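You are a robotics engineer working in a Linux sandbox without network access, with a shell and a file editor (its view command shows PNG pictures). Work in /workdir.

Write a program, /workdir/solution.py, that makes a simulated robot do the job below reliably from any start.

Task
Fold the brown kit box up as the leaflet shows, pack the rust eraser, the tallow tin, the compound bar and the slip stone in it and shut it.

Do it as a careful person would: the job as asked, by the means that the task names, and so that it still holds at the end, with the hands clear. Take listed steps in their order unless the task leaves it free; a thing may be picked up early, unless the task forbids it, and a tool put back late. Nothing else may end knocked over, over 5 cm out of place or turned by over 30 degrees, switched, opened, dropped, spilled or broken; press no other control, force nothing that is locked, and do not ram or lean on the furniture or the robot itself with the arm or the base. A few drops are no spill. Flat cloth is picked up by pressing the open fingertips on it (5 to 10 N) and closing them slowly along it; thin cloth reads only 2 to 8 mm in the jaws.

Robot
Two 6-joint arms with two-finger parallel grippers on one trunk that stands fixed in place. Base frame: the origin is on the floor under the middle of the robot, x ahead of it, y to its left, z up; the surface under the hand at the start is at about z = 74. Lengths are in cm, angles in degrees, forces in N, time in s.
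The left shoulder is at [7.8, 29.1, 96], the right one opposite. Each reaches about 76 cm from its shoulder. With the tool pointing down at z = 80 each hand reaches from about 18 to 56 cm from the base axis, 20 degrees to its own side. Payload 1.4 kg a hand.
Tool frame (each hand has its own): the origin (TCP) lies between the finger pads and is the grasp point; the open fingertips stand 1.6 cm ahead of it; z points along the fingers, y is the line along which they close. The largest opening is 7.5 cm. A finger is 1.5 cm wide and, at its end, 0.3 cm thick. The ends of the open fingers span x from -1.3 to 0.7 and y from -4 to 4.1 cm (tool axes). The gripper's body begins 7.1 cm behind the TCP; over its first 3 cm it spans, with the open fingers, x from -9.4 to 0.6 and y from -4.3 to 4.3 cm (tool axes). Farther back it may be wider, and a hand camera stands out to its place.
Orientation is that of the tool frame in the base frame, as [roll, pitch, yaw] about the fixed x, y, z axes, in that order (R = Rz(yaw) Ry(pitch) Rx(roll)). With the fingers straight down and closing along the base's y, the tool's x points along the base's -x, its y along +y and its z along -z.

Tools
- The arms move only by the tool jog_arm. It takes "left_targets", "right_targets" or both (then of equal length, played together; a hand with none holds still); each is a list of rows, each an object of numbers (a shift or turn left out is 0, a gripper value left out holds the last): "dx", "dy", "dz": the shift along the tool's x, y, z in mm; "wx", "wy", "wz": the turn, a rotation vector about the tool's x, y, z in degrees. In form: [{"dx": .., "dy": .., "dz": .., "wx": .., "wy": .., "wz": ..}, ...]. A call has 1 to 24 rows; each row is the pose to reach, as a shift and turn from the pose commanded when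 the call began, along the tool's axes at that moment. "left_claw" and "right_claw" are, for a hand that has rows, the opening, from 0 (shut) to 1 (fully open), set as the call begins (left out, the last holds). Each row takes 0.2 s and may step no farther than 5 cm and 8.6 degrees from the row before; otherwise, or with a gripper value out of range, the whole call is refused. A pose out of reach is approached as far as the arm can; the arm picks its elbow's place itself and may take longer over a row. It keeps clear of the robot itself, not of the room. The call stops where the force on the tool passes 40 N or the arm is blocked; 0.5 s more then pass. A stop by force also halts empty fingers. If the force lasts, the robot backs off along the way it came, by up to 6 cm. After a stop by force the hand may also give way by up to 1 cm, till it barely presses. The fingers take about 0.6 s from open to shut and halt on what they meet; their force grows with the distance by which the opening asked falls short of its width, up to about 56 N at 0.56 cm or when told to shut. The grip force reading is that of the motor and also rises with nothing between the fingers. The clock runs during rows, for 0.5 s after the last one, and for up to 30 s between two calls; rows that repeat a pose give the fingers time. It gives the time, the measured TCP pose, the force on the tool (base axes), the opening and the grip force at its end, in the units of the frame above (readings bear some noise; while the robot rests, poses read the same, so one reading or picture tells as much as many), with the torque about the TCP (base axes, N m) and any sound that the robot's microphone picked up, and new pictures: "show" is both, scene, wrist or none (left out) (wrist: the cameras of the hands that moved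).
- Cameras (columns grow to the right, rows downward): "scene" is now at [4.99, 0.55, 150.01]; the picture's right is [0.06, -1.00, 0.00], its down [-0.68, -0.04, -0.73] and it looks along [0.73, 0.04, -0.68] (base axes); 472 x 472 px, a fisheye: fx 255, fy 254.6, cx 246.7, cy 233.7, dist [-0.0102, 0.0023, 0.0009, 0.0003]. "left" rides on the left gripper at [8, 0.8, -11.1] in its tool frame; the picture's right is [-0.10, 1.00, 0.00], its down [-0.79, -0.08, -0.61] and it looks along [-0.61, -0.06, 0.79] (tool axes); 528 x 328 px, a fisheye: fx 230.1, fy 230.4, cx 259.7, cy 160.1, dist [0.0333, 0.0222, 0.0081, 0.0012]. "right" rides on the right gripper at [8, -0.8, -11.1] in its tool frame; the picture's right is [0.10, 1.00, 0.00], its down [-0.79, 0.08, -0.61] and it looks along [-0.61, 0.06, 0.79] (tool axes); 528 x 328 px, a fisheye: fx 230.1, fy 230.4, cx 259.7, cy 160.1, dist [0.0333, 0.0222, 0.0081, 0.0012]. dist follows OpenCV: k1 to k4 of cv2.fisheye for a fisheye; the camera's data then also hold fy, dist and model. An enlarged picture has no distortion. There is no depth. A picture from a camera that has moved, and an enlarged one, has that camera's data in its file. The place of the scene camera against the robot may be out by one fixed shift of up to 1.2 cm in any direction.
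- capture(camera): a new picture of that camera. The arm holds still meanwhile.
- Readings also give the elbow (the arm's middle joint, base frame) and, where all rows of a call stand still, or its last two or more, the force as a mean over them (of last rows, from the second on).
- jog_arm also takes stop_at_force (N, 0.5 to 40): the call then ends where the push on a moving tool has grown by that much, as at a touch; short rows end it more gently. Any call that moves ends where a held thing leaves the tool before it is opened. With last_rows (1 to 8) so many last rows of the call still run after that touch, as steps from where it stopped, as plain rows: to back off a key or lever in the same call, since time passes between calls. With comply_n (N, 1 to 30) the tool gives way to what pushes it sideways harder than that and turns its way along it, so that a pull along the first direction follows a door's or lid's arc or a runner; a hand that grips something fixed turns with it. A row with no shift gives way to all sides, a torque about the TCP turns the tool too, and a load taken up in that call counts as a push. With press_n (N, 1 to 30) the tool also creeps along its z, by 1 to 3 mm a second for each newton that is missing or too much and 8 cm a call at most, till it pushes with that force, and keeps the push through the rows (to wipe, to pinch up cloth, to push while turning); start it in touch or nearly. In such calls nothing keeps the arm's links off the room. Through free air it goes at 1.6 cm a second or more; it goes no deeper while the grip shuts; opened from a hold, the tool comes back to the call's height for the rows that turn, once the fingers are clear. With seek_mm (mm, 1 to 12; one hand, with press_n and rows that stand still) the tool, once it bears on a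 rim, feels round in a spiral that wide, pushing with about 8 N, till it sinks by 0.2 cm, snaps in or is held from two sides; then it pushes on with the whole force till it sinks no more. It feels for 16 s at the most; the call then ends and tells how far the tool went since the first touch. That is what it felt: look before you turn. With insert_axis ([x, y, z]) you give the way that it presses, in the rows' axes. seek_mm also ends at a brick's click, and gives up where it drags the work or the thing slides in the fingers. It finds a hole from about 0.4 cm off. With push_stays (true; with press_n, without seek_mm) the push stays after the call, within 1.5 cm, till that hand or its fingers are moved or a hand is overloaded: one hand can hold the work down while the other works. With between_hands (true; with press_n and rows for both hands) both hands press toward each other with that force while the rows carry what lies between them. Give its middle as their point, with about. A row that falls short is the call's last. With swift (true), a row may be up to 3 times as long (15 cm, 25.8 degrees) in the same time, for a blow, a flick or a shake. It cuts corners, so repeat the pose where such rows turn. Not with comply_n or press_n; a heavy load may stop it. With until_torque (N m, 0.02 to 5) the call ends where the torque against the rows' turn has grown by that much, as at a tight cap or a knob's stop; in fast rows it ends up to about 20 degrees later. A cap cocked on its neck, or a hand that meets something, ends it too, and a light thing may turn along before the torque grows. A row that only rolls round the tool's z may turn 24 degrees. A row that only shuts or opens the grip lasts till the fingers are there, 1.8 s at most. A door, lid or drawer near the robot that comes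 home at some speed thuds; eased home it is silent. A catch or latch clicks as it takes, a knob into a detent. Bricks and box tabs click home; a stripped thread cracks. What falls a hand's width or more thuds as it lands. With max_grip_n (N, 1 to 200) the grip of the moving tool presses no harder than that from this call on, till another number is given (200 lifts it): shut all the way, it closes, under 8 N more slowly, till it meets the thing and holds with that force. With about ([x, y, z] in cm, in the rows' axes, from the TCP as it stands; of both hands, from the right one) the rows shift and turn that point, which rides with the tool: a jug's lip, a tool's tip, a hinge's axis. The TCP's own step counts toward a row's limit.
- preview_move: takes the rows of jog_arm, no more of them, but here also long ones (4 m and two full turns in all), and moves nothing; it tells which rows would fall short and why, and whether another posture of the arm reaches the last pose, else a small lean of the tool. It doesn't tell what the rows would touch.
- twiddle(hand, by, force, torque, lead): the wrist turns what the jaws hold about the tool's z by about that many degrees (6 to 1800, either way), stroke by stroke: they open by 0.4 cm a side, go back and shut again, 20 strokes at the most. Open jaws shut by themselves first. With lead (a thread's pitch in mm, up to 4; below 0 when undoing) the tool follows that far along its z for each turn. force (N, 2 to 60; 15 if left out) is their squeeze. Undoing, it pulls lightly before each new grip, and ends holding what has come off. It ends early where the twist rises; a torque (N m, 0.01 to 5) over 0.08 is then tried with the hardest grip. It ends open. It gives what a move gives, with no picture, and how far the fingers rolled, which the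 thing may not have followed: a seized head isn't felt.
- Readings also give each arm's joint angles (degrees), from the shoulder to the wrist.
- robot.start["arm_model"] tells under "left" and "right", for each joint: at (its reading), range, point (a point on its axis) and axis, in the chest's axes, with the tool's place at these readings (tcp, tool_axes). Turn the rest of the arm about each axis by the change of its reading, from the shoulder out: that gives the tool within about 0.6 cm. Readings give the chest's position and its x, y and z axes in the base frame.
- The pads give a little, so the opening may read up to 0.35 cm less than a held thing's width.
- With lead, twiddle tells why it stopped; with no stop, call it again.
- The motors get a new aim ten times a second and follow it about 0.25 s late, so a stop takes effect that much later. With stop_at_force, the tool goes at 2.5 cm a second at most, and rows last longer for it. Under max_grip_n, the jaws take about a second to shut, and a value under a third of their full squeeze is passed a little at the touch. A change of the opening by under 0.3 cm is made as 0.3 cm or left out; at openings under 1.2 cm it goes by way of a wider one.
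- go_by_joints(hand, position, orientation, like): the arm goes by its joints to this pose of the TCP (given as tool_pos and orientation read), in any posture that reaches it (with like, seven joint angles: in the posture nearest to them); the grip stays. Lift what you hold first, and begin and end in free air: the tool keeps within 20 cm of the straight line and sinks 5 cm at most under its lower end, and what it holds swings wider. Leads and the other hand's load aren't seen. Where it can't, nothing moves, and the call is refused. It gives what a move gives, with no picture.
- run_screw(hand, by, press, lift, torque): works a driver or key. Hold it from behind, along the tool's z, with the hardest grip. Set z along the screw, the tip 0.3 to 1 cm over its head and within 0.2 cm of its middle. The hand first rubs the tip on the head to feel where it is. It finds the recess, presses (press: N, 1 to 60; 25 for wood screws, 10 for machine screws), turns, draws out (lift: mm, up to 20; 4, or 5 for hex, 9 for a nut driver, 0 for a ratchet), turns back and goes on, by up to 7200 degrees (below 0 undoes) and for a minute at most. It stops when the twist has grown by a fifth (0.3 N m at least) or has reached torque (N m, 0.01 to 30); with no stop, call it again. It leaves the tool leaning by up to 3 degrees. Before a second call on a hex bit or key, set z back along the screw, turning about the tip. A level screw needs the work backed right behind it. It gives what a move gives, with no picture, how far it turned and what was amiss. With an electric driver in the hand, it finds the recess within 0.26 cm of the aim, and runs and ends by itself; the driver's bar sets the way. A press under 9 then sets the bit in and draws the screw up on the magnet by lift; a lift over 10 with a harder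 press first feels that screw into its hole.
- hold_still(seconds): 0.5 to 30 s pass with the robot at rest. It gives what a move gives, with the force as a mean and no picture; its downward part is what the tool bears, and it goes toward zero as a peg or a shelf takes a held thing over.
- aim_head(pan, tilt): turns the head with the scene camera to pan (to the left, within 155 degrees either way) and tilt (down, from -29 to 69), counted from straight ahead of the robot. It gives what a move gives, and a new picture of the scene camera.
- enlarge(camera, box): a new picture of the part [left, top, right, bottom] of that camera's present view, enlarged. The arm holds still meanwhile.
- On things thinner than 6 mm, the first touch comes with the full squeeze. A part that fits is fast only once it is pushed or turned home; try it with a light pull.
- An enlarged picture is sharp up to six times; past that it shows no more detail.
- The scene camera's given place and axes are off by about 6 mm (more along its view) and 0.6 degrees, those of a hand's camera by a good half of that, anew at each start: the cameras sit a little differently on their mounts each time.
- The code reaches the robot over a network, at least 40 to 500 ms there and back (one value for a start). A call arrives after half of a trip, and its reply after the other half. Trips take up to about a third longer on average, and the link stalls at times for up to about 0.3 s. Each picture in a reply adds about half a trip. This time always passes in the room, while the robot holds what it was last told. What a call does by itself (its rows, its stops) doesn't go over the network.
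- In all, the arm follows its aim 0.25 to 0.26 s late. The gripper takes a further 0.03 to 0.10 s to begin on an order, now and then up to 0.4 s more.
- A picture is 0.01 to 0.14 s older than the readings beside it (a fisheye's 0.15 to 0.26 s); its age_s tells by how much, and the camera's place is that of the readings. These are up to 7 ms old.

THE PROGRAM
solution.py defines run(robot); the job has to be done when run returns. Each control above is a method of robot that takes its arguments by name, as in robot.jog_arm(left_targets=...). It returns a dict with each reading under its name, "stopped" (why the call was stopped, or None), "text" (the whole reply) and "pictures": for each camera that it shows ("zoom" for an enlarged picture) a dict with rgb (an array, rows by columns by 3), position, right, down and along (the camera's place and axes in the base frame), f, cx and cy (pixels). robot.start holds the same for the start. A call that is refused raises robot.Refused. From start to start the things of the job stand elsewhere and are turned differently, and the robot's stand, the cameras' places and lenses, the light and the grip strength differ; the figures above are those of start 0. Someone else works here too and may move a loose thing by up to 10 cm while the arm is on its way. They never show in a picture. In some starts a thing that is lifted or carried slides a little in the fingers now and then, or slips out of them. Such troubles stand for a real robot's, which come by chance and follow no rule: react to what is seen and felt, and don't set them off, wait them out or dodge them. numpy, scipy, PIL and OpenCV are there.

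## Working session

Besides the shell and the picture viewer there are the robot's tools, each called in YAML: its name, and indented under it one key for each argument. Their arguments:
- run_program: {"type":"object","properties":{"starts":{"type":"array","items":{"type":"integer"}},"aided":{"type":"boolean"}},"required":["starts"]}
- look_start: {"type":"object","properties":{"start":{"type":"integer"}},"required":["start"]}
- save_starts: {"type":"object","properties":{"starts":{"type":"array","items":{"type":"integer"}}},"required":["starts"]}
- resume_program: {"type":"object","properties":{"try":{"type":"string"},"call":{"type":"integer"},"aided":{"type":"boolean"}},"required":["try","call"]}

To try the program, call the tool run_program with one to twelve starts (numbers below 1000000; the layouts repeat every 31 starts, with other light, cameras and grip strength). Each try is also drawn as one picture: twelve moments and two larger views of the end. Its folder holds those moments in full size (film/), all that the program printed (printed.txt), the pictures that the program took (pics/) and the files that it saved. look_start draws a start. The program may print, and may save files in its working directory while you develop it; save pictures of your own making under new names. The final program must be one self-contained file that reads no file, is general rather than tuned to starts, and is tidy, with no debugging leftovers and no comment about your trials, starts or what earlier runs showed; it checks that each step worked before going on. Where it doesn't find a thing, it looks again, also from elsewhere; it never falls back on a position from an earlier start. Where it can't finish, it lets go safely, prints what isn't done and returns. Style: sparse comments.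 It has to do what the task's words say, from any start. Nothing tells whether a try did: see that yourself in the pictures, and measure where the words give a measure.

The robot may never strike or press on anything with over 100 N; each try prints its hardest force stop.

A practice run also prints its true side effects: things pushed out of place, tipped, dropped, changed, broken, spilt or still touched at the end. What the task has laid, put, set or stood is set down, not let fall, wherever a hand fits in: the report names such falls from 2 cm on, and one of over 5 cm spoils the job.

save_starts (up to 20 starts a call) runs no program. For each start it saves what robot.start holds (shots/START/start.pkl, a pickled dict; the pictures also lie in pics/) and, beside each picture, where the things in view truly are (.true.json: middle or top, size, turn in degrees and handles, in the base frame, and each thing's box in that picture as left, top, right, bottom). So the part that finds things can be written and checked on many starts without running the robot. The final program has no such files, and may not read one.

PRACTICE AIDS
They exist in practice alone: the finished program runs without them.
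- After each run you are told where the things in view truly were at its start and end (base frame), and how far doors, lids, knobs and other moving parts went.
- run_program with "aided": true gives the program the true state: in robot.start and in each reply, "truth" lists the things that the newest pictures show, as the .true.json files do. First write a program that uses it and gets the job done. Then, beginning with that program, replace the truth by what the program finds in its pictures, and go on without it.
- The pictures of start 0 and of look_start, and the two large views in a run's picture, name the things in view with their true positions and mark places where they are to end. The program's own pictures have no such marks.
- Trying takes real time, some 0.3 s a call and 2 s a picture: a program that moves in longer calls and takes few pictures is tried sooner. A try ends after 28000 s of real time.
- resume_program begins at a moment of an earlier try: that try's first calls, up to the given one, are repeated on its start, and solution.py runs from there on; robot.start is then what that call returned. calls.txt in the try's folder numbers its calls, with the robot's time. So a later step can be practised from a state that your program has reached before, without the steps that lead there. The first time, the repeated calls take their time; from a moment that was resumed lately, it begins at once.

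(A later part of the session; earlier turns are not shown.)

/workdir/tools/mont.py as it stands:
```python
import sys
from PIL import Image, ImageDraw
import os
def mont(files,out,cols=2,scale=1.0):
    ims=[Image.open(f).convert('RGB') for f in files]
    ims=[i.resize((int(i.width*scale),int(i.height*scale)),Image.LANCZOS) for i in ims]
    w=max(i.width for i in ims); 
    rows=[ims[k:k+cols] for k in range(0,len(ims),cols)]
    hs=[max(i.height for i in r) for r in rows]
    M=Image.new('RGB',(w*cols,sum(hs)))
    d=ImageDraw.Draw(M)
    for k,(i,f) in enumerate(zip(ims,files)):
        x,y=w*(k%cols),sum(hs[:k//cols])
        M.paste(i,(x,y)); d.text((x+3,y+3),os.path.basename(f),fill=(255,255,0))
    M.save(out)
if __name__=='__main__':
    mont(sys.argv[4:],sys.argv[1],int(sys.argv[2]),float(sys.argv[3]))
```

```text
truly, at the end (base frame, cm): brown kit box middle [52.1, 3.3, 74.1], turned 23.0 degrees; rust eraser middle [73.7, 44.6, 75.0], turned 52.0 degrees; brown kit box inside top [52.0, 3.5, 74.3], turned 23.0 degrees; tallow tin middle [54.4, -45.9, 75.0], turned 108.0 degrees; compound bar middle [44.1, 33.0, 75.3], turned 144.0 degrees; slip stone middle [68.3, -43.2, 74.9], turned 129.0 degrees; brown kit box left lid wing middle [32.8, 19.8, 74.1], turned to 0.0 degrees (shut 90.0, open 0.0); brown kit box left back ear middle [36.3, 8.8, 74.1], turned to 0.0 degrees (shut 90.0, open 0.0); brown kit box lid middle [43.3, 23.9, 74.1], turned to -0.0 degrees (shut 90.0, open 0.0); brown kit box back wall middle [47.6, 13.9, 74.1], turned to 0.0 degrees (shut 90.0, open 0.0); brown kit box left side middle [40.7, -1.5, 74.1], turned to 0.0 degrees (shut 90.0, open 0.0); brown kit box lid flap middle [39.2, 33.5, 74.1], turned to 0.0 degrees (shut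 90.0, open 0.0); brown kit box right lid wing middle [53.6, 28.7, 74.1], turned to 0.0 degrees (shut 90.0, open 0.0); brown kit box right back ear middle [59.1, 18.6, 74.1], turned to 0.0 degrees (shut 90.0, open 0.0); brown kit box left front ear middle [45.1, -11.9, 74.1], turned to 0.0 degrees (shut 90.0, open 0.0); brown kit box right side middle [63.5, 8.2, 74.1], turned to -0.0 degrees (shut 90.0, open 0.0)
truly, parts that move: brown kit box left lid wing turns from 90 (shut) to 0 (open) degrees: 0 at the start, 0 to 0 on the way, 0 at the end; brown kit box left back ear turns from 90 (shut) to 0 (open) degrees: 0 at the start, 0 to 0 on the way, 0 at the end; brown kit box lid turns from 90 (shut) to 0 (open) degrees: -0 at the start, -0 to -0 on the way, -0 at the end; brown kit box back wall turns from 90 (shut) to 0 (open) degrees: 0 at the start, 0 to 0 on the way, 0 at the end; brown kit box left side turns from 90 (shut) to 0 (open) degrees: 0 at the start, 0 to 0 on the way, 0 at the end; brown kit box lid flap turns from 90 (shut) to 0 (open) degrees: 0 at the start, 0 to 0 on the way, 0 at the end; brown kit box right lid wing turns from 90 (shut) to 0 (open) degrees: 0 at the start, 0 to 0 on the way, 0 at the end; brown kit box right back ear turns from 90 (shut) to 0 (open) degrees: 0 at the start, 0 to 0 on the way, 0 at the end
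Traceback (most recent call last):
  File "solution.py", line 3, in run
    r=robot.go_by_joints(hand='left',position=[8,52,104],orientation=[180,0,-120])
Refused: it found no way there; nothing moved

start 6: the program crashed; ended at 0 s after 1 calls; force stops 0; side effects: none; picture: runs/005_start6/film.png
truly, at the start (base frame, cm): brown kit box middle [40.8, -19.2, 74.1], turned -14.0 degrees; rust eraser middle [60.4, 18.7, 75.0], turned 157.0 degrees; brown kit box inside top [40.9, -19.1, 74.3], turned -14.0 degrees; tallow tin middle [32.8, -39.0, 75.2], turned 40.0 degrees; compound bar middle [45.0, 23.7, 75.0], turned -19.0 degrees; slip stone middle [36.7, -50.5, 74.9], turned 176.0 degrees; brown kit box left front ear middle [26.1, -27.1, 74.1], turned to -0.0 degrees (shut 90.0, open 0.0); brown kit box front wall middle [38.0, -30.3, 74.2], turned to 0.0 degrees (shut 90.0, open 0.0); brown kit box wall top middle [37.3, -33.3, 74.1], turned to -0.0 degrees (shut 90.0, open 0.0); brown kit box inner wall middle [36.5, -36.3, 74.1], turned to -0.0 degrees (shut 90.0, open 0.0); brown kit box left side middle [28.8, -16.2, 74.1], turned to 0.0 degrees (shut 90.0, open 0.0); post cap middle [36.5, 60.0, 74.8], turned -90.0 degrees; post cap middle [41.7, 60.0, 74.8], turned -90.0 degrees; post cap middle [46.9, 60.0, 74.8], turned -90.0 degrees; brown kit box right front ear middle [50.1, -33.2, 74.1], turned to -0.0 degrees (shut 90.0, open 0.0); brown kit box left back ear middle [31.6, -5.3, 74.1], turned to 0.0 degrees (shut 90.0, open 0.0)
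truly, at the end (base frame, cm): brown kit box middle [40.8, -19.2, 74.1], turned -14.0 degrees; rust eraser middle [60.4, 18.7, 75.0], turned 157.0 degrees; brown kit box inside top [40.9, -19.1, 74.3], turned -14.0 degrees; tallow tin middle [32.8, -39.0, 75.2], turned 40.0 degrees; compound bar middle [45.0, 23.7, 75.0], turned -19.0 degrees; slip stone middle [36.7, -50.5, 74.9], turned 176.0 degrees; brown kit box left front ear middle [26.1, -27.1, 74.1], turned to -0.0 degrees (shut 90.0, open 0.0); brown kit box front wall middle [38.0, -30.3, 74.2], turned to 0.0 degrees (shut 90.0, open 0.0); brown kit box wall top middle [37.3, -33.3, 74.1], turned to -0.0 degrees (shut 90.0, open 0.0); brown kit box inner wall middle [36.5, -36.3, 74.1], turned to -0.0 degrees (shut 90.0, open 0.0); brown kit box left side middle [28.8, -16.2, 74.1], turned to 0.0 degrees (shut 90.0, open 0.0); post cap middle [36.5, 60.0, 74.8], turned -90.0 degrees; post cap middle [41.7, 60.0, 74.8], turned -90.0 degrees; post cap middle [46.9, 60.0, 74.8], turned -90.0 degrees; brown kit box right front ear middle [50.1, -33.2, 74.1], turned to -0.0 degrees (shut 90.0, open 0.0); brown kit box left back ear middle [31.6, -5.3, 74.1], turned to 0.0 degrees (shut 90.0, open 0.0)
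truly, parts that move: brown kit box left front ear turns from 90 (shut) to 0 (open) degrees: -0 at the start, -0 to -0 on the way, -0 at the end; brown kit box front wall turns from 90 (shut) to 0 (open) degrees: 0 at the start, 0 to 0 on the way, 0 at the end; brown kit box wall top turns from 90 (shut) to 0 (open) degrees: -0 at the start, -0 to -0 on the way, -0 at the end; brown kit box inner wall turns from 90 (shut) to 0 (open) degrees: -0 at the start, -0 to -0 on the way, -0 at the end; brown kit box left side turns from 90 (shut) to 0 (open) degrees: 0 at the start, 0 to 0 on the way, 0 at the end; brown kit box right front ear turns from 90 (shut) to 0 (open) degrees: -0 at the start, -0 to -0 on the way, -0 at the end; brown kit box left back ear turns from 90 (shut) to 0 (open) degrees: 0 at the start, 0 to 0 on the way, 0 at the end
Traceback (most recent call last):
  File "solution.py", line 3, in run
    r=robot.go_by_joints(hand='left',position=[8,52,104],orientation=[180,0,-120])
Refused: it found no way there; nothing moved

start 7: the program crashed; ended at 0 s after 1 calls; force stops 0; side effects: none; picture: runs/005_start7/film.png
truly, at the start (base frame, cm): brown kit box middle [49.0, 9.5, 74.1], turned -11.0 degrees; rust eraser middle [51.5, 43.6, 75.3], turned -150.0 degrees; brown kit box inside top [49.0, 9.6, 74.3], turned -11.0 degrees; tallow tin middle [45.0, -21.5, 75.0], turned 175.0 degrees; compound bar middle [38.2, 50.7, 75.0], turned 119.0 degrees; slip stone middle [52.5, -36.4, 74.9], turned -92.0 degrees; brown kit box left back ear middle [39.1, 23.0, 74.1], turned to 0.0 degrees (shut 90.0, open 0.0); brown kit box left side middle [36.8, 11.9, 74.1], turned to 0.0 degrees (shut 90.0, open 0.0); brown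 kit box left front ear middle [34.6, 0.9, 74.1], turned to 0.0 degrees (shut 90.0, open 0.0); brown kit box left lid wing middle [42.4, 34.0, 74.2], turned to 0.0 degrees (shut 90.0, open 0.0); brown kit box back wall middle [51.3, 20.7, 74.1], turned to -0.0 degrees (shut 90.0, open 0.0); brown kit box inner wall middle [45.5, -7.7, 74.1], turned to 0.0 degrees (shut 90.0, open 0.0); brown kit box wall top middle [46.1, -4.8, 74.1], turned to 0.0 degrees (shut 90.0, open 0.0); brown kit box front wall middle [46.7, -1.7, 74.1], turned to -0.0 degrees (shut 90.0, open 0.0); brown kit box lid middle [53.4, 31.4, 74.1], turned to 0.0 degrees (shut 90.0, open 0.0); brown kit box right back ear middle [63.4, 18.0, 74.1], turned to 0.0 degrees (shut 90.0, open 0.0)
truly, at the end (base frame, cm): brown kit box middle [49.0, 9.5, 74.1], turned -11.0 degrees; rust eraser middle [51.5, 43.6, 75.3], turned -150.0 degrees; brown kit box inside top [49.0, 9.6, 74.3], turned -11.0 degrees; tallow tin middle [45.0, -21.5, 75.0], turned 175.0 degrees; compound bar middle [38.2, 50.7, 75.0], turned 119.0 degrees; slip stone middle [52.5, -36.4, 74.9], turned -92.0 degrees; brown kit box left back ear middle [39.1, 23.0, 74.1], turned to 0.0 degrees (shut 90.0, open 0.0); brown kit box left side middle [36.8, 11.9, 74.1], turned to 0.0 degrees (shut 90.0, open 0.0); brown kit box left front ear middle [34.6, 0.9, 74.1], turned to 0.0 degrees (shut 90.0, open 0.0); brown kit box left lid wing middle [42.4, 34.0, 74.2], turned to 0.0 degrees (shut 90.0, open 0.0); brown kit box back wall middle [51.3, 20.7, 74.1], turned to -0.0 degrees (shut 90.0, open 0.0); brown kit box inner wall middle [45.5, -7.7, 74.1], turned to 0.0 degrees (shut 90.0, open 0.0); brown kit box wall top middle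 [46.1, -4.8, 74.1], turned to 0.0 degrees (shut 90.0, open 0.0); brown kit box front wall middle [46.7, -1.7, 74.1], turned to -0.0 degrees (shut 90.0, open 0.0); brown kit box lid middle [53.4, 31.4, 74.1], turned to 0.0 degrees (shut 90.0, open 0.0); brown kit box right back ear middle [63.4, 18.0, 74.1], turned to 0.0 degrees (shut 90.0, open 0.0)
truly, parts that move: brown kit box left back ear turns from 90 (shut) to 0 (open) degrees: 0 at the start, 0 to 0 on the way, 0 at the end; brown kit box left side turns from 90 (shut) to 0 (open) degrees: 0 at the start, 0 to 0 on the way, 0 at the end; brown kit box left front ear turns from 90 (shut) to 0 (open) degrees: 0 at the start, 0 to 0 on the way, 0 at the end; brown kit box left lid wing turns from 90 (shut) to 0 (open) degrees: 0 at the start, 0 to 0 on the way, 0 at the end; brown kit box back wall turns from 90 (shut) to 0 (open) degrees: -0 at the start, -0 to -0 on the way, -0 at the end; brown kit box inner wall turns from 90 (shut) to 0 (open) degrees: 0 at the start, 0 to 0 on the way, 0 at the end; brown kit box wall top turns from 90 (shut) to 0 (open) degrees: 0 at the start, 0 to 0 on the way, 0 at the end; brown kit box front wall turns from 90 (shut) to 0 (open) degrees: -0 at the start, -0 to -0 on the way, -0 at the end
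Traceback (most recent call last):
  File "solution.py", line 3, in run
    r=robot.go_by_joints(hand='left',position=[8,52,104],orientation=[180,0,-120])
Refused: it found no way there; nothing moved

start 8: the program crashed; ended at 0 s after 1 calls; force stops 0; side effects: none; picture: runs/005_start8/film.png
truly, at the start (base frame, cm): brown kit box middle [43.4, -6.2, 74.2], turned 24.0 degrees; rust eraser middle [60.2, 26.9, 75.0], turned -173.0 degrees; brown kit box inside top [43.3, -6.1, 74.3], turned 24.0 degrees; tallow tin middle [53.5, -34.8, 75.0], turned 20.0 degrees; compound bar middle [32.6, 31.6, 75.0], turned -89.0 degrees; slip stone middle [57.1, -42.0, 74.9], turned -11.0 degrees; brown kit box left side middle [32.0, -11.4, 74.2], turned to -0.0 degrees (shut 90.0, open 0.0); brown kit box lid middle [34.1, 14.1, 74.2], turned to 0.1 degrees (shut 90.0, open 0.0); brown kit box left lid wing middle [23.6, 9.7, 74.2], turned to 0.0 degrees (shut 90.0, open 0.0); brown kit box back wall middle [38.6, 4.2, 74.2], turned to -0.1 degrees (shut 90.0, open 0.0); brown kit box left front ear middle [36.7, -21.6, 74.2], turned to 0.0 degrees (shut 90.0, open 0.0); brown kit box lid flap middle [29.8, 23.6, 74.1], turned to -0.0 degrees (shut 90.0, open 0.0); brown kit box left back ear middle [27.4, -1.1, 74.2], turned to -0.0 degrees (shut 90.0, open 0.0); brown kit box right lid wing middle [44.3, 19.1, 74.2], turned to -0.0 degrees (shut 90.0, open 0.0); brown kit box right back ear middle [50.0, 9.2, 74.2], turned to -0.0 degrees (shut 90.0, open 0.0); brown kit box front wall middle [48.1, -16.6, 74.2], turned to 0.0 degrees (shut 90.0, open 0.0)
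truly, at the end (base frame, cm): brown kit box middle [43.4, -6.2, 74.2], turned 24.0 degrees; rust eraser middle [60.2, 26.9, 75.0], turned -173.0 degrees; brown kit box inside top [43.3, -6.1, 74.3], turned 24.0 degrees; tallow tin middle [53.5, -34.8, 75.0], turned 20.0 degrees; compound bar middle [32.6, 31.6, 75.0], turned -89.0 degrees; slip stone middle [57.1, -42.0, 74.9], turned -11.0 degrees; brown kit box left side middle [32.0, -11.4, 74.2], turned to -0.0 degrees (shut 90.0, open 0.0); brown kit box lid middle [34.1, 14.1, 74.2], turned to 0.1 degrees (shut 90.0, open 0.0); brown kit box left lid wing middle [23.6, 9.7, 74.2], turned to 0.0 degrees (shut 90.0, open 0.0); brown kit box back wall middle [38.6, 4.2, 74.2], turned to -0.1 degrees (shut 90.0, open 0.0); brown kit box left front ear middle [36.7, -21.6, 74.2], turned to 0.0 degrees (shut 90.0, open 0.0); brown kit box lid flap middle [29.8, 23.6, 74.1], turned to -0.0 degrees (shut 90.0, open 0.0); brown kit box left back ear middle [27.4, -1.1, 74.2], turned to -0.0 degrees (shut 90.0, open 0.0); brown kit box right lid wing middle [44.3, 19.1, 74.2], turned to -0.0 degrees (shut 90.0, open 0.0); brown kit box right back ear middle [50.0, 9.2, 74.2], turned to -0.0 degrees (shut 90.0, open 0.0); brown kit box front wall middle [48.1, -16.6, 74.2], turned to 0.0 degrees (shut 90.0, open 0.0)
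truly, parts that move: brown kit box left side turns from 90 (shut) to 0 (open) degrees: -0 at the start, -0 to -0 on the way, -0 at the end; brown kit box lid turns from 90 (shut) to 0 (open) degrees: 0.1 at the start, 0.1 to 0.1 on the way, 0.1 at the end; brown kit box left lid wing turns from 90 (shut) to 0 (open) degrees: 0 at the start, 0 to 0 on the way, 0 at the end; brown kit box back wall turns from 90 (shut) to 0 (open) degrees: -0.1 at the start, -0.1 to -0.1 on the way, -0.1 at the end; brown kit box left front ear turns from 90 (shut) to 0 (open) degrees: 0 at the start, 0 to 0 on the way, 0 at the end; brown kit box lid flap turns from 90 (shut) to 0 (open) degrees: -0 at the start, -0 to -0 on the way, -0 at the end; brown kit box left back ear turns from 90 (shut) to 0 (open) degrees: -0 at the start, -0 to -0 on the way, -0 at the end; brown kit box right lid wing turns from 90 (shut) to 0 (open) degrees: -0 at the start, -0 to -0 on the way, -0 at the end
Traceback (most recent call last):
  File "solution.py", line 3, in run
    r=robot.go_by_joints(hand='left',position=[8,52,104],orientation=[180,0,-120])
Refused: it found no way there; nothing moved

start 9: the program crashed; ended at 0 s after 1 calls; force stops 0; side effects: none; picture: runs/005_start9/film.png
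truly, at the start (base frame, cm): brown kit box middle [31.7, -7.1, 74.1], turned 14.0 degrees; rust eraser middle [46.3, 31.1, 75.0], turned -13.0 degrees; brown kit box inside top [31.6, -6.9, 74.3], turned 14.0 degrees; tallow tin middle [32.1, -34.6, 75.0], turned -33.0 degrees; compound bar middle [27.8, 35.5, 75.0], turned 81.0 degrees; slip stone middle [59.2, -34.8, 74.9], turned -169.0 degrees; brown kit box inner wall middle [35.8, -24.1, 74.1], turned to -0.0 degrees (shut 90.0, open 0.0); brown kit box wall top middle [35.1, -21.2, 74.1], turned to -0.0 degrees (shut 90.0, open 0.0); brown kit box front wall middle [34.4, -18.2, 74.1], turned to -0.0 degrees (shut 90.0, open 0.0); brown kit box right front ear middle [46.4, -15.1, 74.1], turned to -0.0 degrees (shut 90.0, open 0.0); brown kit box left front ear middle [22.3, -21.0, 74.1], turned to -0.0 degrees (shut 90.0, open 0.0); brown kit box lid middle [26.4, 14.6, 74.1], turned to -0.0 degrees (shut 90.0, open 0.0); brown kit box back wall middle [29.0, 4.0, 74.1], turned to -0.0 degrees (shut 90.0, open 0.0); brown kit box left lid wing middle [15.3, 12.3, 74.1], turned to 0.0 degrees (shut 90.0, open 0.0); brown kit box left back ear middle [17.0, 0.9, 74.1], turned to 0.0 degrees (shut 90.0, open 0.0); brown kit box right side middle [43.7, -4.1, 74.1], turned to 0.0 degrees (shut 90.0, open 0.0)
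truly, at the end (base frame, cm): brown kit box middle [31.7, -7.1, 74.1], turned 14.0 degrees; rust eraser middle [46.3, 31.1, 75.0], turned -13.0 degrees; brown kit box inside top [31.6, -6.9, 74.3], turned 14.0 degrees; tallow tin middle [32.1, -34.6, 75.0], turned -33.0 degrees; compound bar middle [27.8, 35.5, 75.0], turned 81.0 degrees; slip stone middle [59.2, -34.8, 74.9], turned -169.0 degrees; brown kit box inner wall middle [35.8, -24.1, 74.1], turned to -0.0 degrees (shut 90.0, open 0.0); brown kit box wall top middle [35.1, -21.2, 74.1], turned to -0.0 degrees (shut 90.0, open 0.0); brown kit box front wall middle [34.4, -18.2, 74.1], turned to -0.0 degrees (shut 90.0, open 0.0); brown kit box right front ear middle [46.4, -15.1, 74.1], turned to -0.0 degrees (shut 90.0, open 0.0); brown kit box left front ear middle [22.3, -21.0, 74.1], turned to -0.0 degrees (shut 90.0, open 0.0); brown kit box lid middle [26.4, 14.6, 74.1], turned to -0.0 degrees (shut 90.0, open 0.0); brown kit box back wall middle [29.0, 4.0, 74.1], turned to -0.0 degrees (shut 90.0, open 0.0); brown kit box left lid wing middle [15.3, 12.3, 74.1], turned to 0.0 degrees (shut 90.0, open 0.0); brown kit box left back ear middle [17.0, 0.9, 74.1], turned to 0.0 degrees (shut 90.0, open 0.0); brown kit box right side middle [43.7, -4.1, 74.1], turned to 0.0 degrees (shut 90.0, open 0.0)
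truly, parts that move: brown kit box inner wall turns from 90 (shut) to 0 (open) degrees: -0 at the start, -0 to -0 on the way, -0 at the end; brown kit box wall top turns from 90 (shut) to 0 (open) degrees: -0 at the start, -0 to -0 on the way, -0 at the end; brown kit box front wall turns from 90 (shut) to 0 (open) degrees: -0 at the start, -0 to -0 on the way, -0 at the end; brown kit box right front ear turns from 90 (shut) to 0 (open) degrees: -0 at the start, -0 to -0 on the way, -0 at the end; brown kit box left front ear turns from 90 (shut) to 0 (open) degrees: -0 at the start, -0 to -0 on the way, -0 at the end; brown kit box lid turns from 90 (shut) to 0 (open) degrees: -0 at the start, -0 to -0 on the way, -0 at the end; brown kit box back wall turns from 90 (shut) to 0 (open) degrees: -0 at the start, -0 to -0 on the way, -0 at the end; brown kit box left lid wing turns from 90 (shut) to 0 (open) degrees: 0 at the start, 0 to 0 on the way, 0 at the end
Traceback (most recent call last):
  File "solution.py", line 3, in run
    r=robot.go_by_joints(hand='left',position=[8,52,104],orientation=[180,0,-120])
Refused: it found no way there; nothing moved

start 10: the program crashed; ended at 0 s after 1 calls; force stops 0; side effects: none; picture: runs/005_start10/film.png
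truly, at the start (base frame, cm): brown kit box middle [50.1, -3.7, 74.2], turned 10.0 degrees; rust eraser middle [68.5, 35.0, 75.0], turned 155.0 degrees; brown kit box inside top [50.1, -3.5, 74.3], turned 10.0 degrees; tallow tin middle [33.9, -31.1, 75.0], turned 26.0 degrees; compound bar middle [36.1, 32.2, 75.0], turned -115.0 degrees; slip stone middle [49.2, -29.0, 74.9], turned 53.0 degrees; brown kit box left front ear middle [39.8, -16.9, 74.2], turned to 0.0 degrees (shut 90.0, open 0.0); brown kit box left lid wing middle [35.1, 16.7, 74.2], turned to -0.0 degrees (shut 90.0, open 0.0); brown kit box left back ear middle [36.0, 5.3, 74.2], turned to -0.0 degrees (shut 90.0, open 0.0); brown kit box left side middle [37.9, -5.8, 74.2], turned to -0.0 degrees (shut 90.0, open 0.0); brown kit box front wall middle [52.0, -15.0, 74.2], turned to 0.0 degrees (shut 90.0, open 0.0); brown kit box wall top middle [52.6, -18.0, 74.2], turned to -0.0 degrees (shut 90.0, open 0.0); brown kit box inner wall middle [53.1, -21.0, 74.2], turned to 0.0 degrees (shut 90.0, open 0.0); brown kit box lid middle [46.4, 18.3, 74.2], turned to 0.1 degrees (shut 90.0, open 0.0); brown kit box back wall middle [48.2, 7.6, 74.2], turned to -0.1 degrees (shut 90.0, open 0.0); brown kit box lid flap middle [44.6, 28.6, 74.1], turned to -0.0 degrees (shut 90.0, open 0.0)
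truly, at the end (base frame, cm): brown kit box middle [50.1, -3.7, 74.2], turned 10.0 degrees; rust eraser middle [68.5, 35.0, 75.0], turned 155.0 degrees; brown kit box inside top [50.1, -3.5, 74.3], turned 10.0 degrees; tallow tin middle [33.9, -31.1, 75.0], turned 26.0 degrees; compound bar middle [36.1, 32.2, 75.0], turned -115.0 degrees; slip stone middle [49.2, -29.0, 74.9], turned 53.0 degrees; brown kit box left front ear middle [39.8, -16.9, 74.2], turned to 0.0 degrees (shut 90.0, open 0.0); brown kit box left lid wing middle [35.1, 16.7, 74.2], turned to -0.0 degrees (shut 90.0, open 0.0); brown kit box left back ear middle [36.0, 5.3, 74.2], turned to -0.0 degrees (shut 90.0, open 0.0); brown kit box left side middle [37.9, -5.8, 74.2], turned to -0.0 degrees (shut 90.0, open 0.0); brown kit box front wall middle [52.0, -15.0, 74.2], turned to 0.0 degrees (shut 90.0, open 0.0); brown kit box wall top middle [52.6, -18.0, 74.2], turned to -0.0 degrees (shut 90.0, open 0.0); brown kit box inner wall middle [53.1, -21.0, 74.2], turned to 0.0 degrees (shut 90.0, open 0.0); brown kit box lid middle [46.4, 18.3, 74.2], turned to 0.1 degrees (shut 90.0, open 0.0); brown kit box back wall middle [48.2, 7.6, 74.2], turned to -0.1 degrees (shut 90.0, open 0.0); brown kit box lid flap middle [44.6, 28.6, 74.1], turned to -0.0 degrees (shut 90.0, open 0.0)
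truly, parts that move: brown kit box left front ear turns from 90 (shut) to 0 (open) degrees: 0 at the start, 0 to 0 on the way, 0 at the end; brown kit box left lid wing turns from 90 (shut) to 0 (open) degrees: -0 at the start, -0 to -0 on the way, -0 at the end; brown kit box left back ear turns from 90 (shut) to 0 (open) degrees: -0 at the start, -0 to -0 on the way, -0 at the end; brown kit box left side turns from 90 (shut) to 0 (open) degrees: -0 at the start, -0 to -0 on the way, -0 at the end; brown kit box front wall turns from 90 (shut) to 0 (open) degrees: 0 at the start, 0 to 0 on the way, 0 at the end; brown kit box wall top turns from 90 (shut) to 0 (open) degrees: -0 at the start, -0 to -0 on the way, -0 at the end; brown kit box inner wall turns from 90 (shut) to 0 (open) degrees: 0 at the start, 0 to 0 on the way, 0 at the end; brown kit box lid turns from 90 (shut) to 0 (open) degrees: 0.1 at the start, 0.1 to 0.1 on the way, 0.1 at the end
Traceback (most recent call last):
  File "solution.py", line 3, in run
    r=robot.go_by_joints(hand='left',position=[8,52,104],orientation=[180,0,-120])
Refused: it found no way there; nothing moved

start 11: the program crashed; ended at 1 s after 1 calls; force stops 0; side effects: none; picture: runs/005_start11/film.png
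truly, at the start (base frame, cm): brown kit box middle [48.6, 3.5, 74.1], turned 12.0 degrees; rust eraser middle [50.3, 44.3, 75.0], turned 180.0 degrees; brown kit box inside top [48.5, 3.7, 74.3], turned 12.0 degrees; tallow tin middle [58.6, -23.8, 75.0], turned 178.0 degrees; compound bar middle [41.9, 39.5, 75.2], turned -100.0 degrees; slip stone middle [60.9, -41.3, 74.9], turned 165.0 degrees; brown kit box left back ear middle [34.0, 11.8, 74.1], turned to 0.0 degrees (shut 90.0, open 0.0); brown kit box left lid wing middle [32.6, 23.2, 74.2], turned to 0.0 degrees (shut 90.0, open 0.0); brown kit box left side middle [36.5, 0.8, 74.1], turned to 0.0 degrees (shut 90.0, open 0.0); brown kit box back wall middle [46.1, 14.7, 74.1], turned to -0.0 degrees (shut 90.0, open 0.0); brown kit box lid middle [43.8, 25.3, 74.2], turned to 0.0 degrees (shut 90.0, open 0.0); brown kit box lid flap middle [41.5, 35.5, 74.1], turned to -0.0 degrees (shut 90.0, open 0.0); brown kit box left front ear middle [38.9, -10.1, 74.1], turned to -0.0 degrees (shut 90.0, open 0.0); brown kit box right lid wing middle [54.8, 28.1, 74.2], turned to 0.0 degrees (shut 90.0, open 0.0); brown kit box right back ear middle [58.3, 17.2, 74.1], turned to 0.0 degrees (shut 90.0, open 0.0); brown kit box front wall middle [51.0, -7.6, 74.1], turned to -0.0 degrees (shut 90.0, open 0.0)
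truly, at the end (base frame, cm): brown kit box middle [48.6, 3.5, 74.1], turned 12.0 degrees; rust eraser middle [50.3, 44.3, 75.0], turned 180.0 degrees; brown kit box inside top [48.5, 3.7, 74.3], turned 12.0 degrees; tallow tin middle [58.6, -23.8, 75.0], turned 178.0 degrees; compound bar middle [41.9, 39.5, 75.2], turned -100.0 degrees; slip stone middle [60.9, -41.3, 74.9], turned 165.0 degrees; brown kit box left back ear middle [34.0, 11.8, 74.1], turned to 0.0 degrees (shut 90.0, open 0.0); brown kit box left lid wing middle [32.6, 23.2, 74.2], turned to 0.0 degrees (shut 90.0, open 0.0); brown kit box left side middle [36.5, 0.8, 74.1], turned to 0.0 degrees (shut 90.0, open 0.0); brown kit box back wall middle [46.1, 14.7, 74.1], turned to -0.0 degrees (shut 90.0, open 0.0); brown kit box lid middle [43.8, 25.3, 74.2], turned to 0.0 degrees (shut 90.0, open 0.0); brown kit box lid flap middle [41.5, 35.5, 74.1], turned to -0.0 degrees (shut 90.0, open 0.0); brown kit box left front ear middle [38.9, -10.1, 74.1], turned to -0.0 degrees (shut 90.0, open 0.0); brown kit box right lid wing middle [54.8, 28.1, 74.2], turned to 0.0 degrees (shut 90.0, open 0.0); brown kit box right back ear middle [58.3, 17.2, 74.1], turned to 0.0 degrees (shut 90.0, open 0.0); brown kit box front wall middle [51.0, -7.6, 74.1], turned to -0.0 degrees (shut 90.0, open 0.0)
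truly, parts that move: brown kit box left back ear turns from 90 (shut) to 0 (open) degrees: 0 at the start, 0 to 0 on the way, 0 at the end; brown kit box left lid wing turns from 90 (shut) to 0 (open) degrees: 0 at the start, 0 to 0 on the way, 0 at the end; brown kit box left side turns from 90 (shut) to 0 (open) degrees: 0 at the start, 0 to 0 on the way, 0 at the end; brown kit box back wall turns from 90 (shut) to 0 (open) degrees: -0 at the start, -0 to -0 on the way, -0 at the end; brown kit box lid turns from 90 (shut) to 0 (open) degrees: 0 at the start, 0 to 0 on the way, 0 at the end; brown kit box lid flap turns from 90 (shut) to 0 (open) degrees: -0 at the start, -0 to -0 on the way, -0 at the end; brown kit box left front ear turns from 90 (shut) to 0 (open) degrees: -0 at the start, -0 to -0 on the way, -0 at the end; brown kit box right lid wing turns from 90 (shut) to 0 (open) degrees: 0 at the start, 0 to 0 on the way, 0 at the end
Traceback (most recent call last):
  File "solution.py", line 3, in run
    r=robot.go_by_joints(hand='left',position=[8,52,104],orientation=[180,0,-120])
Refused: it found no way there; nothing moved
```

```bash
cd /workdir; cat > tools/kin.py <<'E'
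import numpy as np, pickle
from scipy.spatial.transform import Rotation as Rot
from scipy.optimize import least_squares
D=pickle.load(open('/workdir/shots/0/start.pkl','rb'))
IDX=[0,1,3,4,5,6]
def rodr(a,t):
    K=np.array([[0,-a[2],a[1]],[a[2],0,-a[0]],[-a[1],a[0],0]])
    return np.eye(3)+np.sin(t)*K+(1-np.cos(t))*K@K
class Kin:
    def __init__(s,m,chest=(0,0,96)):
        s.at=np.array(m['at'])[IDX]; s.rng=np.array(m['range'])[IDX]
        s.pt=np.array(m['point'])[IDX]+chest; s.ax=np.array(m['axis'])[IDX]; s.ax/=np.linalg.norm(s.ax,axis=1)[:,None]
        s.tcp=np.array(m['tcp'])+chest; s.R0=np.array(m['tool_axes']).T
    def fk(s,q,full=False):
        R=np.eye(3); t=np.zeros(3); P=[];A=[]
        for i in range(6):
            p=R@s.pt[i]+t; a=R@s.ax[i]; P.append(p);A.append(a)
            Q=rodr(a,np.radians(q[i]-s.at[i])); R=Q@R; t=Q@(t-p)+p
        if full: return R@s.tcp+t,R@s.R0,np.array(P),np.array(A)
        return R@s.tcp+t,R@s.R0
    def ik(s,p,R,q0=None,it=60):
        q=np.array(s.at if q0 is None else q0,float)
        for k in range(it):
            c,Rc,P,A=s.fk(q,True)
            e=np.r_[p-c,15*Rot.from_matrix(R@Rc.T).as_rotvec()]
            if np.linalg.norm(e)<0.01: break
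            J=np.vstack([np.cross(A,c-P).T,15*A.T])
            dq=np.degrees(np.linalg.solve(J.T@J+0.5*np.eye(6),J.T@e))
            hit=((q<=s.rng[:,0]+1e-6)&(dq<0))|((q>=s.rng[:,1]-1e-6)&(dq>0))
            if hit.any():
                J[:,hit]=0; dq=np.degrees(np.linalg.solve(J.T@J+0.5*np.eye(6),J.T@e))
            dq*=min(1,25/max(np.abs(dq).max(),1e-9))
            q=np.clip(q+dq,s.rng[:,0],s.rng[:,1])
        return q,np.linalg.norm(e)
K={h:Kin(D['arm_model'][h]) for h in('left','right')}
def rpy(o): return Rot.from_euler('xyz',o,degrees=True).as_matrix()
if __name__=='__main__':
    np.set_printoptions(precision=1,suppress=True,linewidth=200)
    print(K['left'].ik(np.array([22,42,100.]),rpy([180,0,180])))
    print(K['left'].ik(np.array([8,52,104.]),rpy([180,0,-120])))
    print(K['left'].ik(np.array([10,58,100.]),rpy([180,0,-100])))
    for x in range(15,65,5):
        print(x,[K['left'].ik(np.array([x,y,75.6]),rpy([180,0,180]))[1].round(1) for y in range(-25,40,5)])
    print(K['left'].ik(np.array([35,0,75.6]),rpy([180,0,180])))
E
python3 tools/kin.py | sed 's/np.float64//g'
```

```text
(array([-30.5,  -7.6, 107.1,  80.5,  90. , -30.5]), (0.00012558276545895084))
(array([-80.7,  -1.8,  92.9,  88. ,  90.1, -20.7]), (0.2907653720117303))
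(array([-81.6,  12.2,  86.6,  81.3,  90. ,  -1.6]), (8.261975725284431e-05))
15 [(2.8), (0.0), (0.0), (0.0), (0.0), (0.0), (0.0), (0.0), (0.0), (0.0), (0.0), (0.0), (0.0)]
20 [(3.4), (0.0), (0.0), (0.0), (0.0), (0.0), (0.0), (0.0), (0.0), (0.0), (0.0), (0.0), (0.0)]
25 [(5.3), (1.5), (0.0), (0.0), (0.0), (0.0), (0.0), (0.0), (0.0), (0.0), (0.0), (0.0), (0.0)]
30 [(7.1), (3.5), (0.0), (0.0), (0.0), (0.0), (0.0), (0.0), (0.0), (0.0), (0.0), (0.0), (0.0)]
35 [(9.1), (5.7), (2.3), (0.0), (0.0), (0.0), (0.0), (0.0), (0.0), (0.0), (0.0), (0.0), (0.0)]
40 [(10.7), (7.0), (4.9), (1.8), (0.0), (0.0), (0.0), (0.0), (0.0), (0.0), (0.0), (0.0), (0.0)]
45 [(13.7), (10.4), (7.3), (4.2), (1.9), (0.0), (0.0), (0.0), (0.0), (0.0), (0.0), (0.0), (0.0)]
50 [(16.5), (13.4), (10.5), (7.7), (5.2), (2.8), (0.9), (0.0), (0.0), (0.0), (0.0), (0.0), (0.0)]
55 [(19.3), (16.4), (13.7), (11.1), (8.7), (6.5), (4.6), (2.7), (1.7), (0.7), (0.1), (0.0), (0.1)]
60 [(22.3), (19.5), (16.9), (14.5), (12.3), (10.2), (8.5), (6.9), (5.5), (4.1), (4.5), (4.3), (4.5)]
(array([41.9, 52.5, 80.8, 46.7, 90. , 41.9]), (0.002172376854995361))
```

```bash
cd /workdir; cat > /tmp/t.py <<'E'
import sys; sys.path.insert(0,'tools')
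from kin import *
np.set_printoptions(precision=1,suppress=True,linewidth=200)
cam=np.array([5,0.5,150])
for p in ([45,-5,110],[40,-8,108],[40,-10,105]):
  p=np.array(p,float); v=(p-cam)/np.linalg.norm(p-cam)
  z=np.array([0,-1,0.]); z-=v*(z@v); z/=np.linalg.norm(z)
  for name,R in (('x to cam',np.c_[-v,np.cross(z,-v),z]),('y view',np.c_[np.cross(v,z),v,z]),('-y view',np.c_[np.cross(-v,z),-v,z]),('x away',np.c_[v,np.cross(z,v),z])):
    print(p,name,K['left'].ik(p,R),Rot.from_matrix(R).as_euler('xyz',degrees=True))
E
python3 /tmp/t.py
```

```text
[ 45.  -5. 110.] x to cam (array([ 22.7,  33.8,  87.8, -16.8,  17. , 118. ]), np.float64(2.348026611967997)) [-84.5 -44.7 172.2]
[ 45.  -5. 110.] y view (array([ 23.1,  31.7,  90.6, -44.1,  19.6,  56. ]), np.float64(0.002183432997152653)) [-84.4  45.  180. ]
[ 45.  -5. 110.] -y view (array([ 21.7,  53.4,  43.8,  88. ,   2. , 118. ]), np.float64(5.971189486738181)) [ 84.4 -45.   -0. ]
[ 45.  -5. 110.] x away (array([ 26. ,  19.6, 108.1, -48.1,  22.4, -35.5]), np.float64(0.0012237507707901643)) [84.5 44.7 -7.8]
[ 40.  -8. 108.] x to cam (array([ 28.3,  30.6,  96.2, -18.6,  18.8, 118. ]), np.float64(3.718284879328173)) [-79.6 -49.4 166.3]
[ 40.  -8. 108.] y view (array([ 28.9,  30.3, 102. , -59.1,  24.2,  65.2]), np.float64(0.00012349115044667426)) [-81.2  39.8 180. ]
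[ 40.  -8. 108.] -y view (array([ 26.9,  48.5,  57.3,  88. ,   2. , 118. ]), np.float64(6.642555024100845)) [ 81.2 -39.8   0. ]
[ 40.  -8. 108.] x away (array([ 32.5,  18.7, 117.4, -60.9,  27.6, -27. ]), np.float64(3.434061784217845e-05)) [ 79.6  49.4 -13.7]
[ 40. -10. 105.] x to cam (array([ 30.3,  36.2,  94. , -21.1,  19.1, 118. ]), np.float64(4.3075927742604465)) [-76.9 -50.9 163.3]
[ 40. -10. 105.] y view (array([ 31. ,  37.3, 100.5, -66.9,  25.8,  69. ]), np.float64(0.0004001170250154777)) [-79.6  37.9 180. ]
[ 40. -10. 105.] -y view (array([ 29. ,  54.6,  52.9,  88. ,   2. , 118. ]), np.float64(7.056070771568406)) [ 79.6 -37.9   0. ]
[ 40. -10. 105.] x away (array([ 34.6,  26. , 116.6, -69.7,  29.2, -23.3]), np.float64(0.0003307421023923928)) [ 76.9  50.9 -16.7]
```

```bash
cd /workdir; cat > solution.py <<'E'
import numpy as np, json, pickle
def run(robot):
    r=robot.go_by_joints(hand='right',position=[10,-58,100],orientation=[180,0,100])
    r=robot.aim_head(pan=0,tilt=50)
    out=[]
    for o in ([-81.2,39.8,180],[79.6,49.4,-13.7]):
        r=robot.go_by_joints(hand='left',position=[40,-8,108],orientation=o)
        for c in (1,0):
            r=robot.jog_arm(left_targets=[{'dx':0}]*4,left_claw=c,show='wrist')
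            out.append(r)
            out.append(robot.enlarge(camera='scene',box=[190,165,320,295]))
            out.append(robot.enlarge(camera='scene',box=[260,195,315,250]))
    pickle.dump(out,open('look.pkl','wb'))
E
```

```text
(no output)
```

run_program:
  starts: [0]

```text
start 0: the program ran to its end; ended at 23 s after 16 calls; force stops 0; side effects: none; picture: runs/006_start0/film.png
truly, at the start (base frame, cm): brown kit box middle [46.4, 2.5, 74.1], turned -3.0 degrees; rust eraser middle [40.8, 32.9, 75.3], turned -51.0 degrees; brown kit box inside top [46.5, 2.7, 74.3], turned -3.0 degrees; tallow tin middle [44.9, -46.7, 75.0], turned -155.0 degrees; compound bar middle [56.7, 34.5, 75.3], turned 19.0 degrees; slip stone middle [48.6, -35.4, 74.9], turned -125.0 degrees; brown kit box left front ear middle [33.4, -8.0, 74.1], turned to 0.0 degrees (shut 90.0, open 0.0); brown kit box left back ear middle [34.7, 14.4, 74.1], turned to 0.0 degrees (shut 90.0, open 0.0); brown kit box inner wall middle [45.5, -15.0, 74.1], turned to 0.0 degrees (shut 90.0, open 0.0); brown kit box wall top middle [45.6, -12.0, 74.1], turned to 0.0 degrees (shut 90.0, open 0.0); brown kit box front wall middle [45.8, -8.9, 74.1], turned to -0.0 degrees (shut 90.0, open 0.0); brown kit box left side middle [34.0, 3.2, 74.1], turned to 0.0 degrees (shut 90.0, open 0.0); brown kit box left lid wing middle [36.4, 25.8, 74.1], turned to 0.0 degrees (shut 90.0, open 0.0); brown kit box back wall middle [47.1, 13.9, 74.1], turned to 0.0 degrees (shut 90.0, open 0.0); brown kit box lid middle [47.7, 24.8, 74.1], turned to -0.0 degrees (shut 90.0, open 0.0); brown kit box right front ear middle [58.2, -9.4, 74.1], turned to -0.0 degrees (shut 90.0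, open 0.0)
truly, at the end (base frame, cm): brown kit box middle [46.4, 2.5, 74.1], turned -3.0 degrees; rust eraser middle [40.8, 32.9, 75.3], turned -51.0 degrees; brown kit box inside top [46.5, 2.7, 74.3], turned -3.0 degrees; tallow tin middle [44.9, -46.7, 75.0], turned -155.0 degrees; slip stone middle [48.6, -35.4, 74.9], turned -125.0 degrees; brown kit box front wall middle [45.8, -8.9, 74.1], turned to -0.0 degrees (shut 90.0, open 0.0); brown kit box wall top middle [45.6, -12.0, 74.1], turned to 0.0 degrees (shut 90.0, open 0.0); brown kit box left front ear middle [33.4, -8.0, 74.1], turned to 0.0 degrees (shut 90.0, open 0.0); brown kit box inner wall middle [45.5, -15.0, 74.1], turned to 0.0 degrees (shut 90.0, open 0.0); brown kit box left side middle [34.0, 3.2, 74.1], turned to 0.0 degrees (shut 90.0, open 0.0); brown kit box right front ear middle [58.2, -9.4, 74.1], turned to -0.0 degrees (shut 90.0, open 0.0); brown kit box right side middle [58.8, 1.8, 74.1], turned to -0.0 degrees (shut 90.0, open 0.0); brown kit box back wall middle [47.1, 13.9, 74.1], turned to 0.0 degrees (shut 90.0, open 0.0); brown kit box left back ear middle [34.7, 14.4, 74.1], turned to 0.0 degrees (shut 90.0, open 0.0); leaflet middle [76.3, -2.5, 87.3], turned -93.0 degrees; brown kit box right back ear middle [59.4, 13.1, 74.1], turned to 0.0 degrees (shut 90.0, open 0.0)
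truly, parts that move: brown kit box left front ear turns from 90 (shut) to 0 (open) degrees: 0 at the start, 0 to 0 on the way, 0 at the end; brown kit box left back ear turns from 90 (shut) to 0 (open) degrees: 0 at the start, 0 to 0 on the way, 0 at the end; brown kit box inner wall turns from 90 (shut) to 0 (open) degrees: 0 at the start, 0 to 0 on the way, 0 at the end; brown kit box wall top turns from 90 (shut) to 0 (open) degrees: 0 at the start, 0 to 0 on the way, 0 at the end; brown kit box front wall turns from 90 (shut) to 0 (open) degrees: -0 at the start, -0 to -0 on the way, -0 at the end; brown kit box left side turns from 90 (shut) to 0 (open) degrees: 0 at the start, 0 to 0 on the way, 0 at the end; brown kit box left lid wing turns from 90 (shut) to 0 (open) degrees: 0 at the start, 0 to 0 on the way, 0 at the end; brown kit box back wall turns from 90 (shut) to 0 (open) degrees: 0 at the start, 0 to 0 on the way, 0 at the end
```

```bash
cd /workdir; P=runs/006_start0/pics; ls $P | grep png; python3 tools/mont.py /tmp/a.png 4 1 $P/*zoom.png $P/00[47]_left.png
```

```text
000_left.png
000_right.png
000_scene.png
002_scene.png
004_left.png
005_zoom.png
006_zoom.png
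008_left.png
009_zoom.png
010_zoom.png
013_left.png
014_zoom.png
015_zoom.png
016_left.png
018_zoom.png
019_zoom.png
```

View /tmp/a.png

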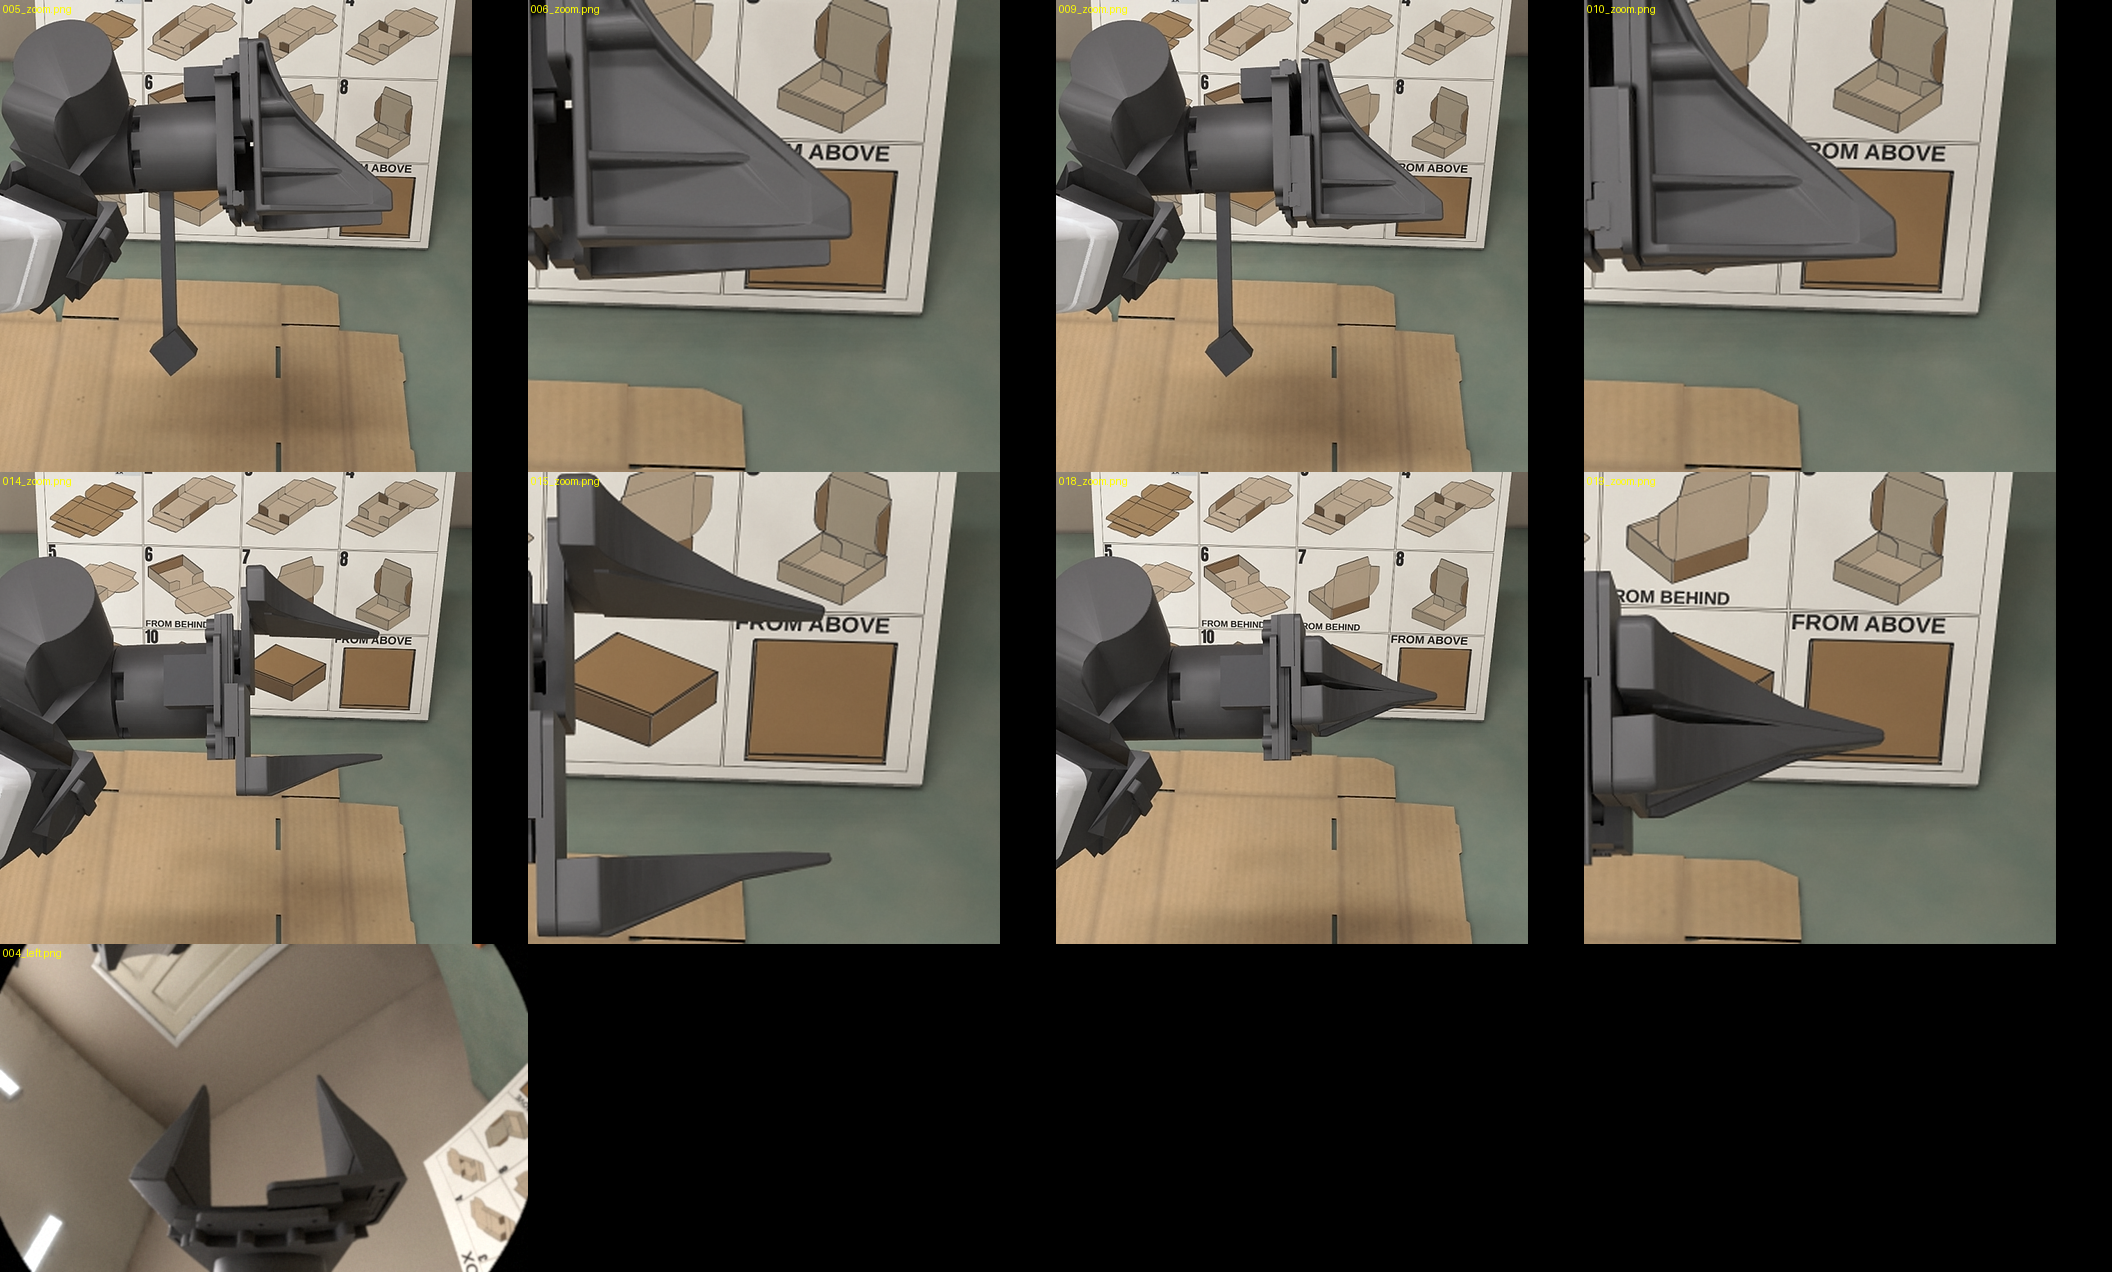

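```bash
cd /workdir; cat > /tmp/t.py <<'E'
import sys; sys.path.insert(0,'tools')
from kin import *
import cv2
out=pickle.load(open('runs/006_start0/look.pkl','rb'))
def rect(r,ax,name,off=0):
    p=r['pictures']['zoom']; t=np.array(r['left_tool_pos']) if 'left_tool_pos' in r else None
    return p
ims=[]
for k,ax,off in ((3,0,0),(9,1,-1.0),(6,1,-1.0)):
    r=out[k]; t=np.array(r['left_tool_pos']); R=rpy(r['left_orientation'])
    p=out[k+1]['pictures']['zoom']
    S=30
    zz,aa=np.meshgrid(np.arange(-22*S,4*S)/S,np.arange(-11*S,11*S)/S)
    P=np.zeros(zz.shape+(3,)); P[...,2]=zz; P[...,ax]=aa; P[...,1-ax]=off
    W=P@R.T+t-p['position']
    u=W@p['right']/(W@p['along'])*p['f']+p['cx']; v=W@p['down']/(W@p['along'])*p['f']+p['cy']
    im=cv2.remap(p['rgb'],u.astype('f'),v.astype('f'),cv2.INTER_CUBIC)
    im=np.clip(im*1.5,0,255).astype('u1')
    for z in range(-22,4,2):
        cv2.line(im,((z+22)*S,0),((z+22)*S,22*S),(255,0,0) if z==0 else (0,160,255),1); cv2.putText(im,str(z),((z+22)*S+2,12),0,0.4,(255,255,0))
    for a in range(-10,11,2):
        cv2.line(im,(0,(a+11)*S),(26*S,(a+11)*S),(255,0,0) if a==0 else (0,160,255),1); cv2.putText(im,str(a),(2,(a+11)*S-2),0,0.4,(255,255,0))
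    ims.append(im)
cv2.imwrite('/tmp/a.png',np.hstack(ims[:2])[...,::-1])
E
python3 /tmp/t.py
```

```text
(no output)
```

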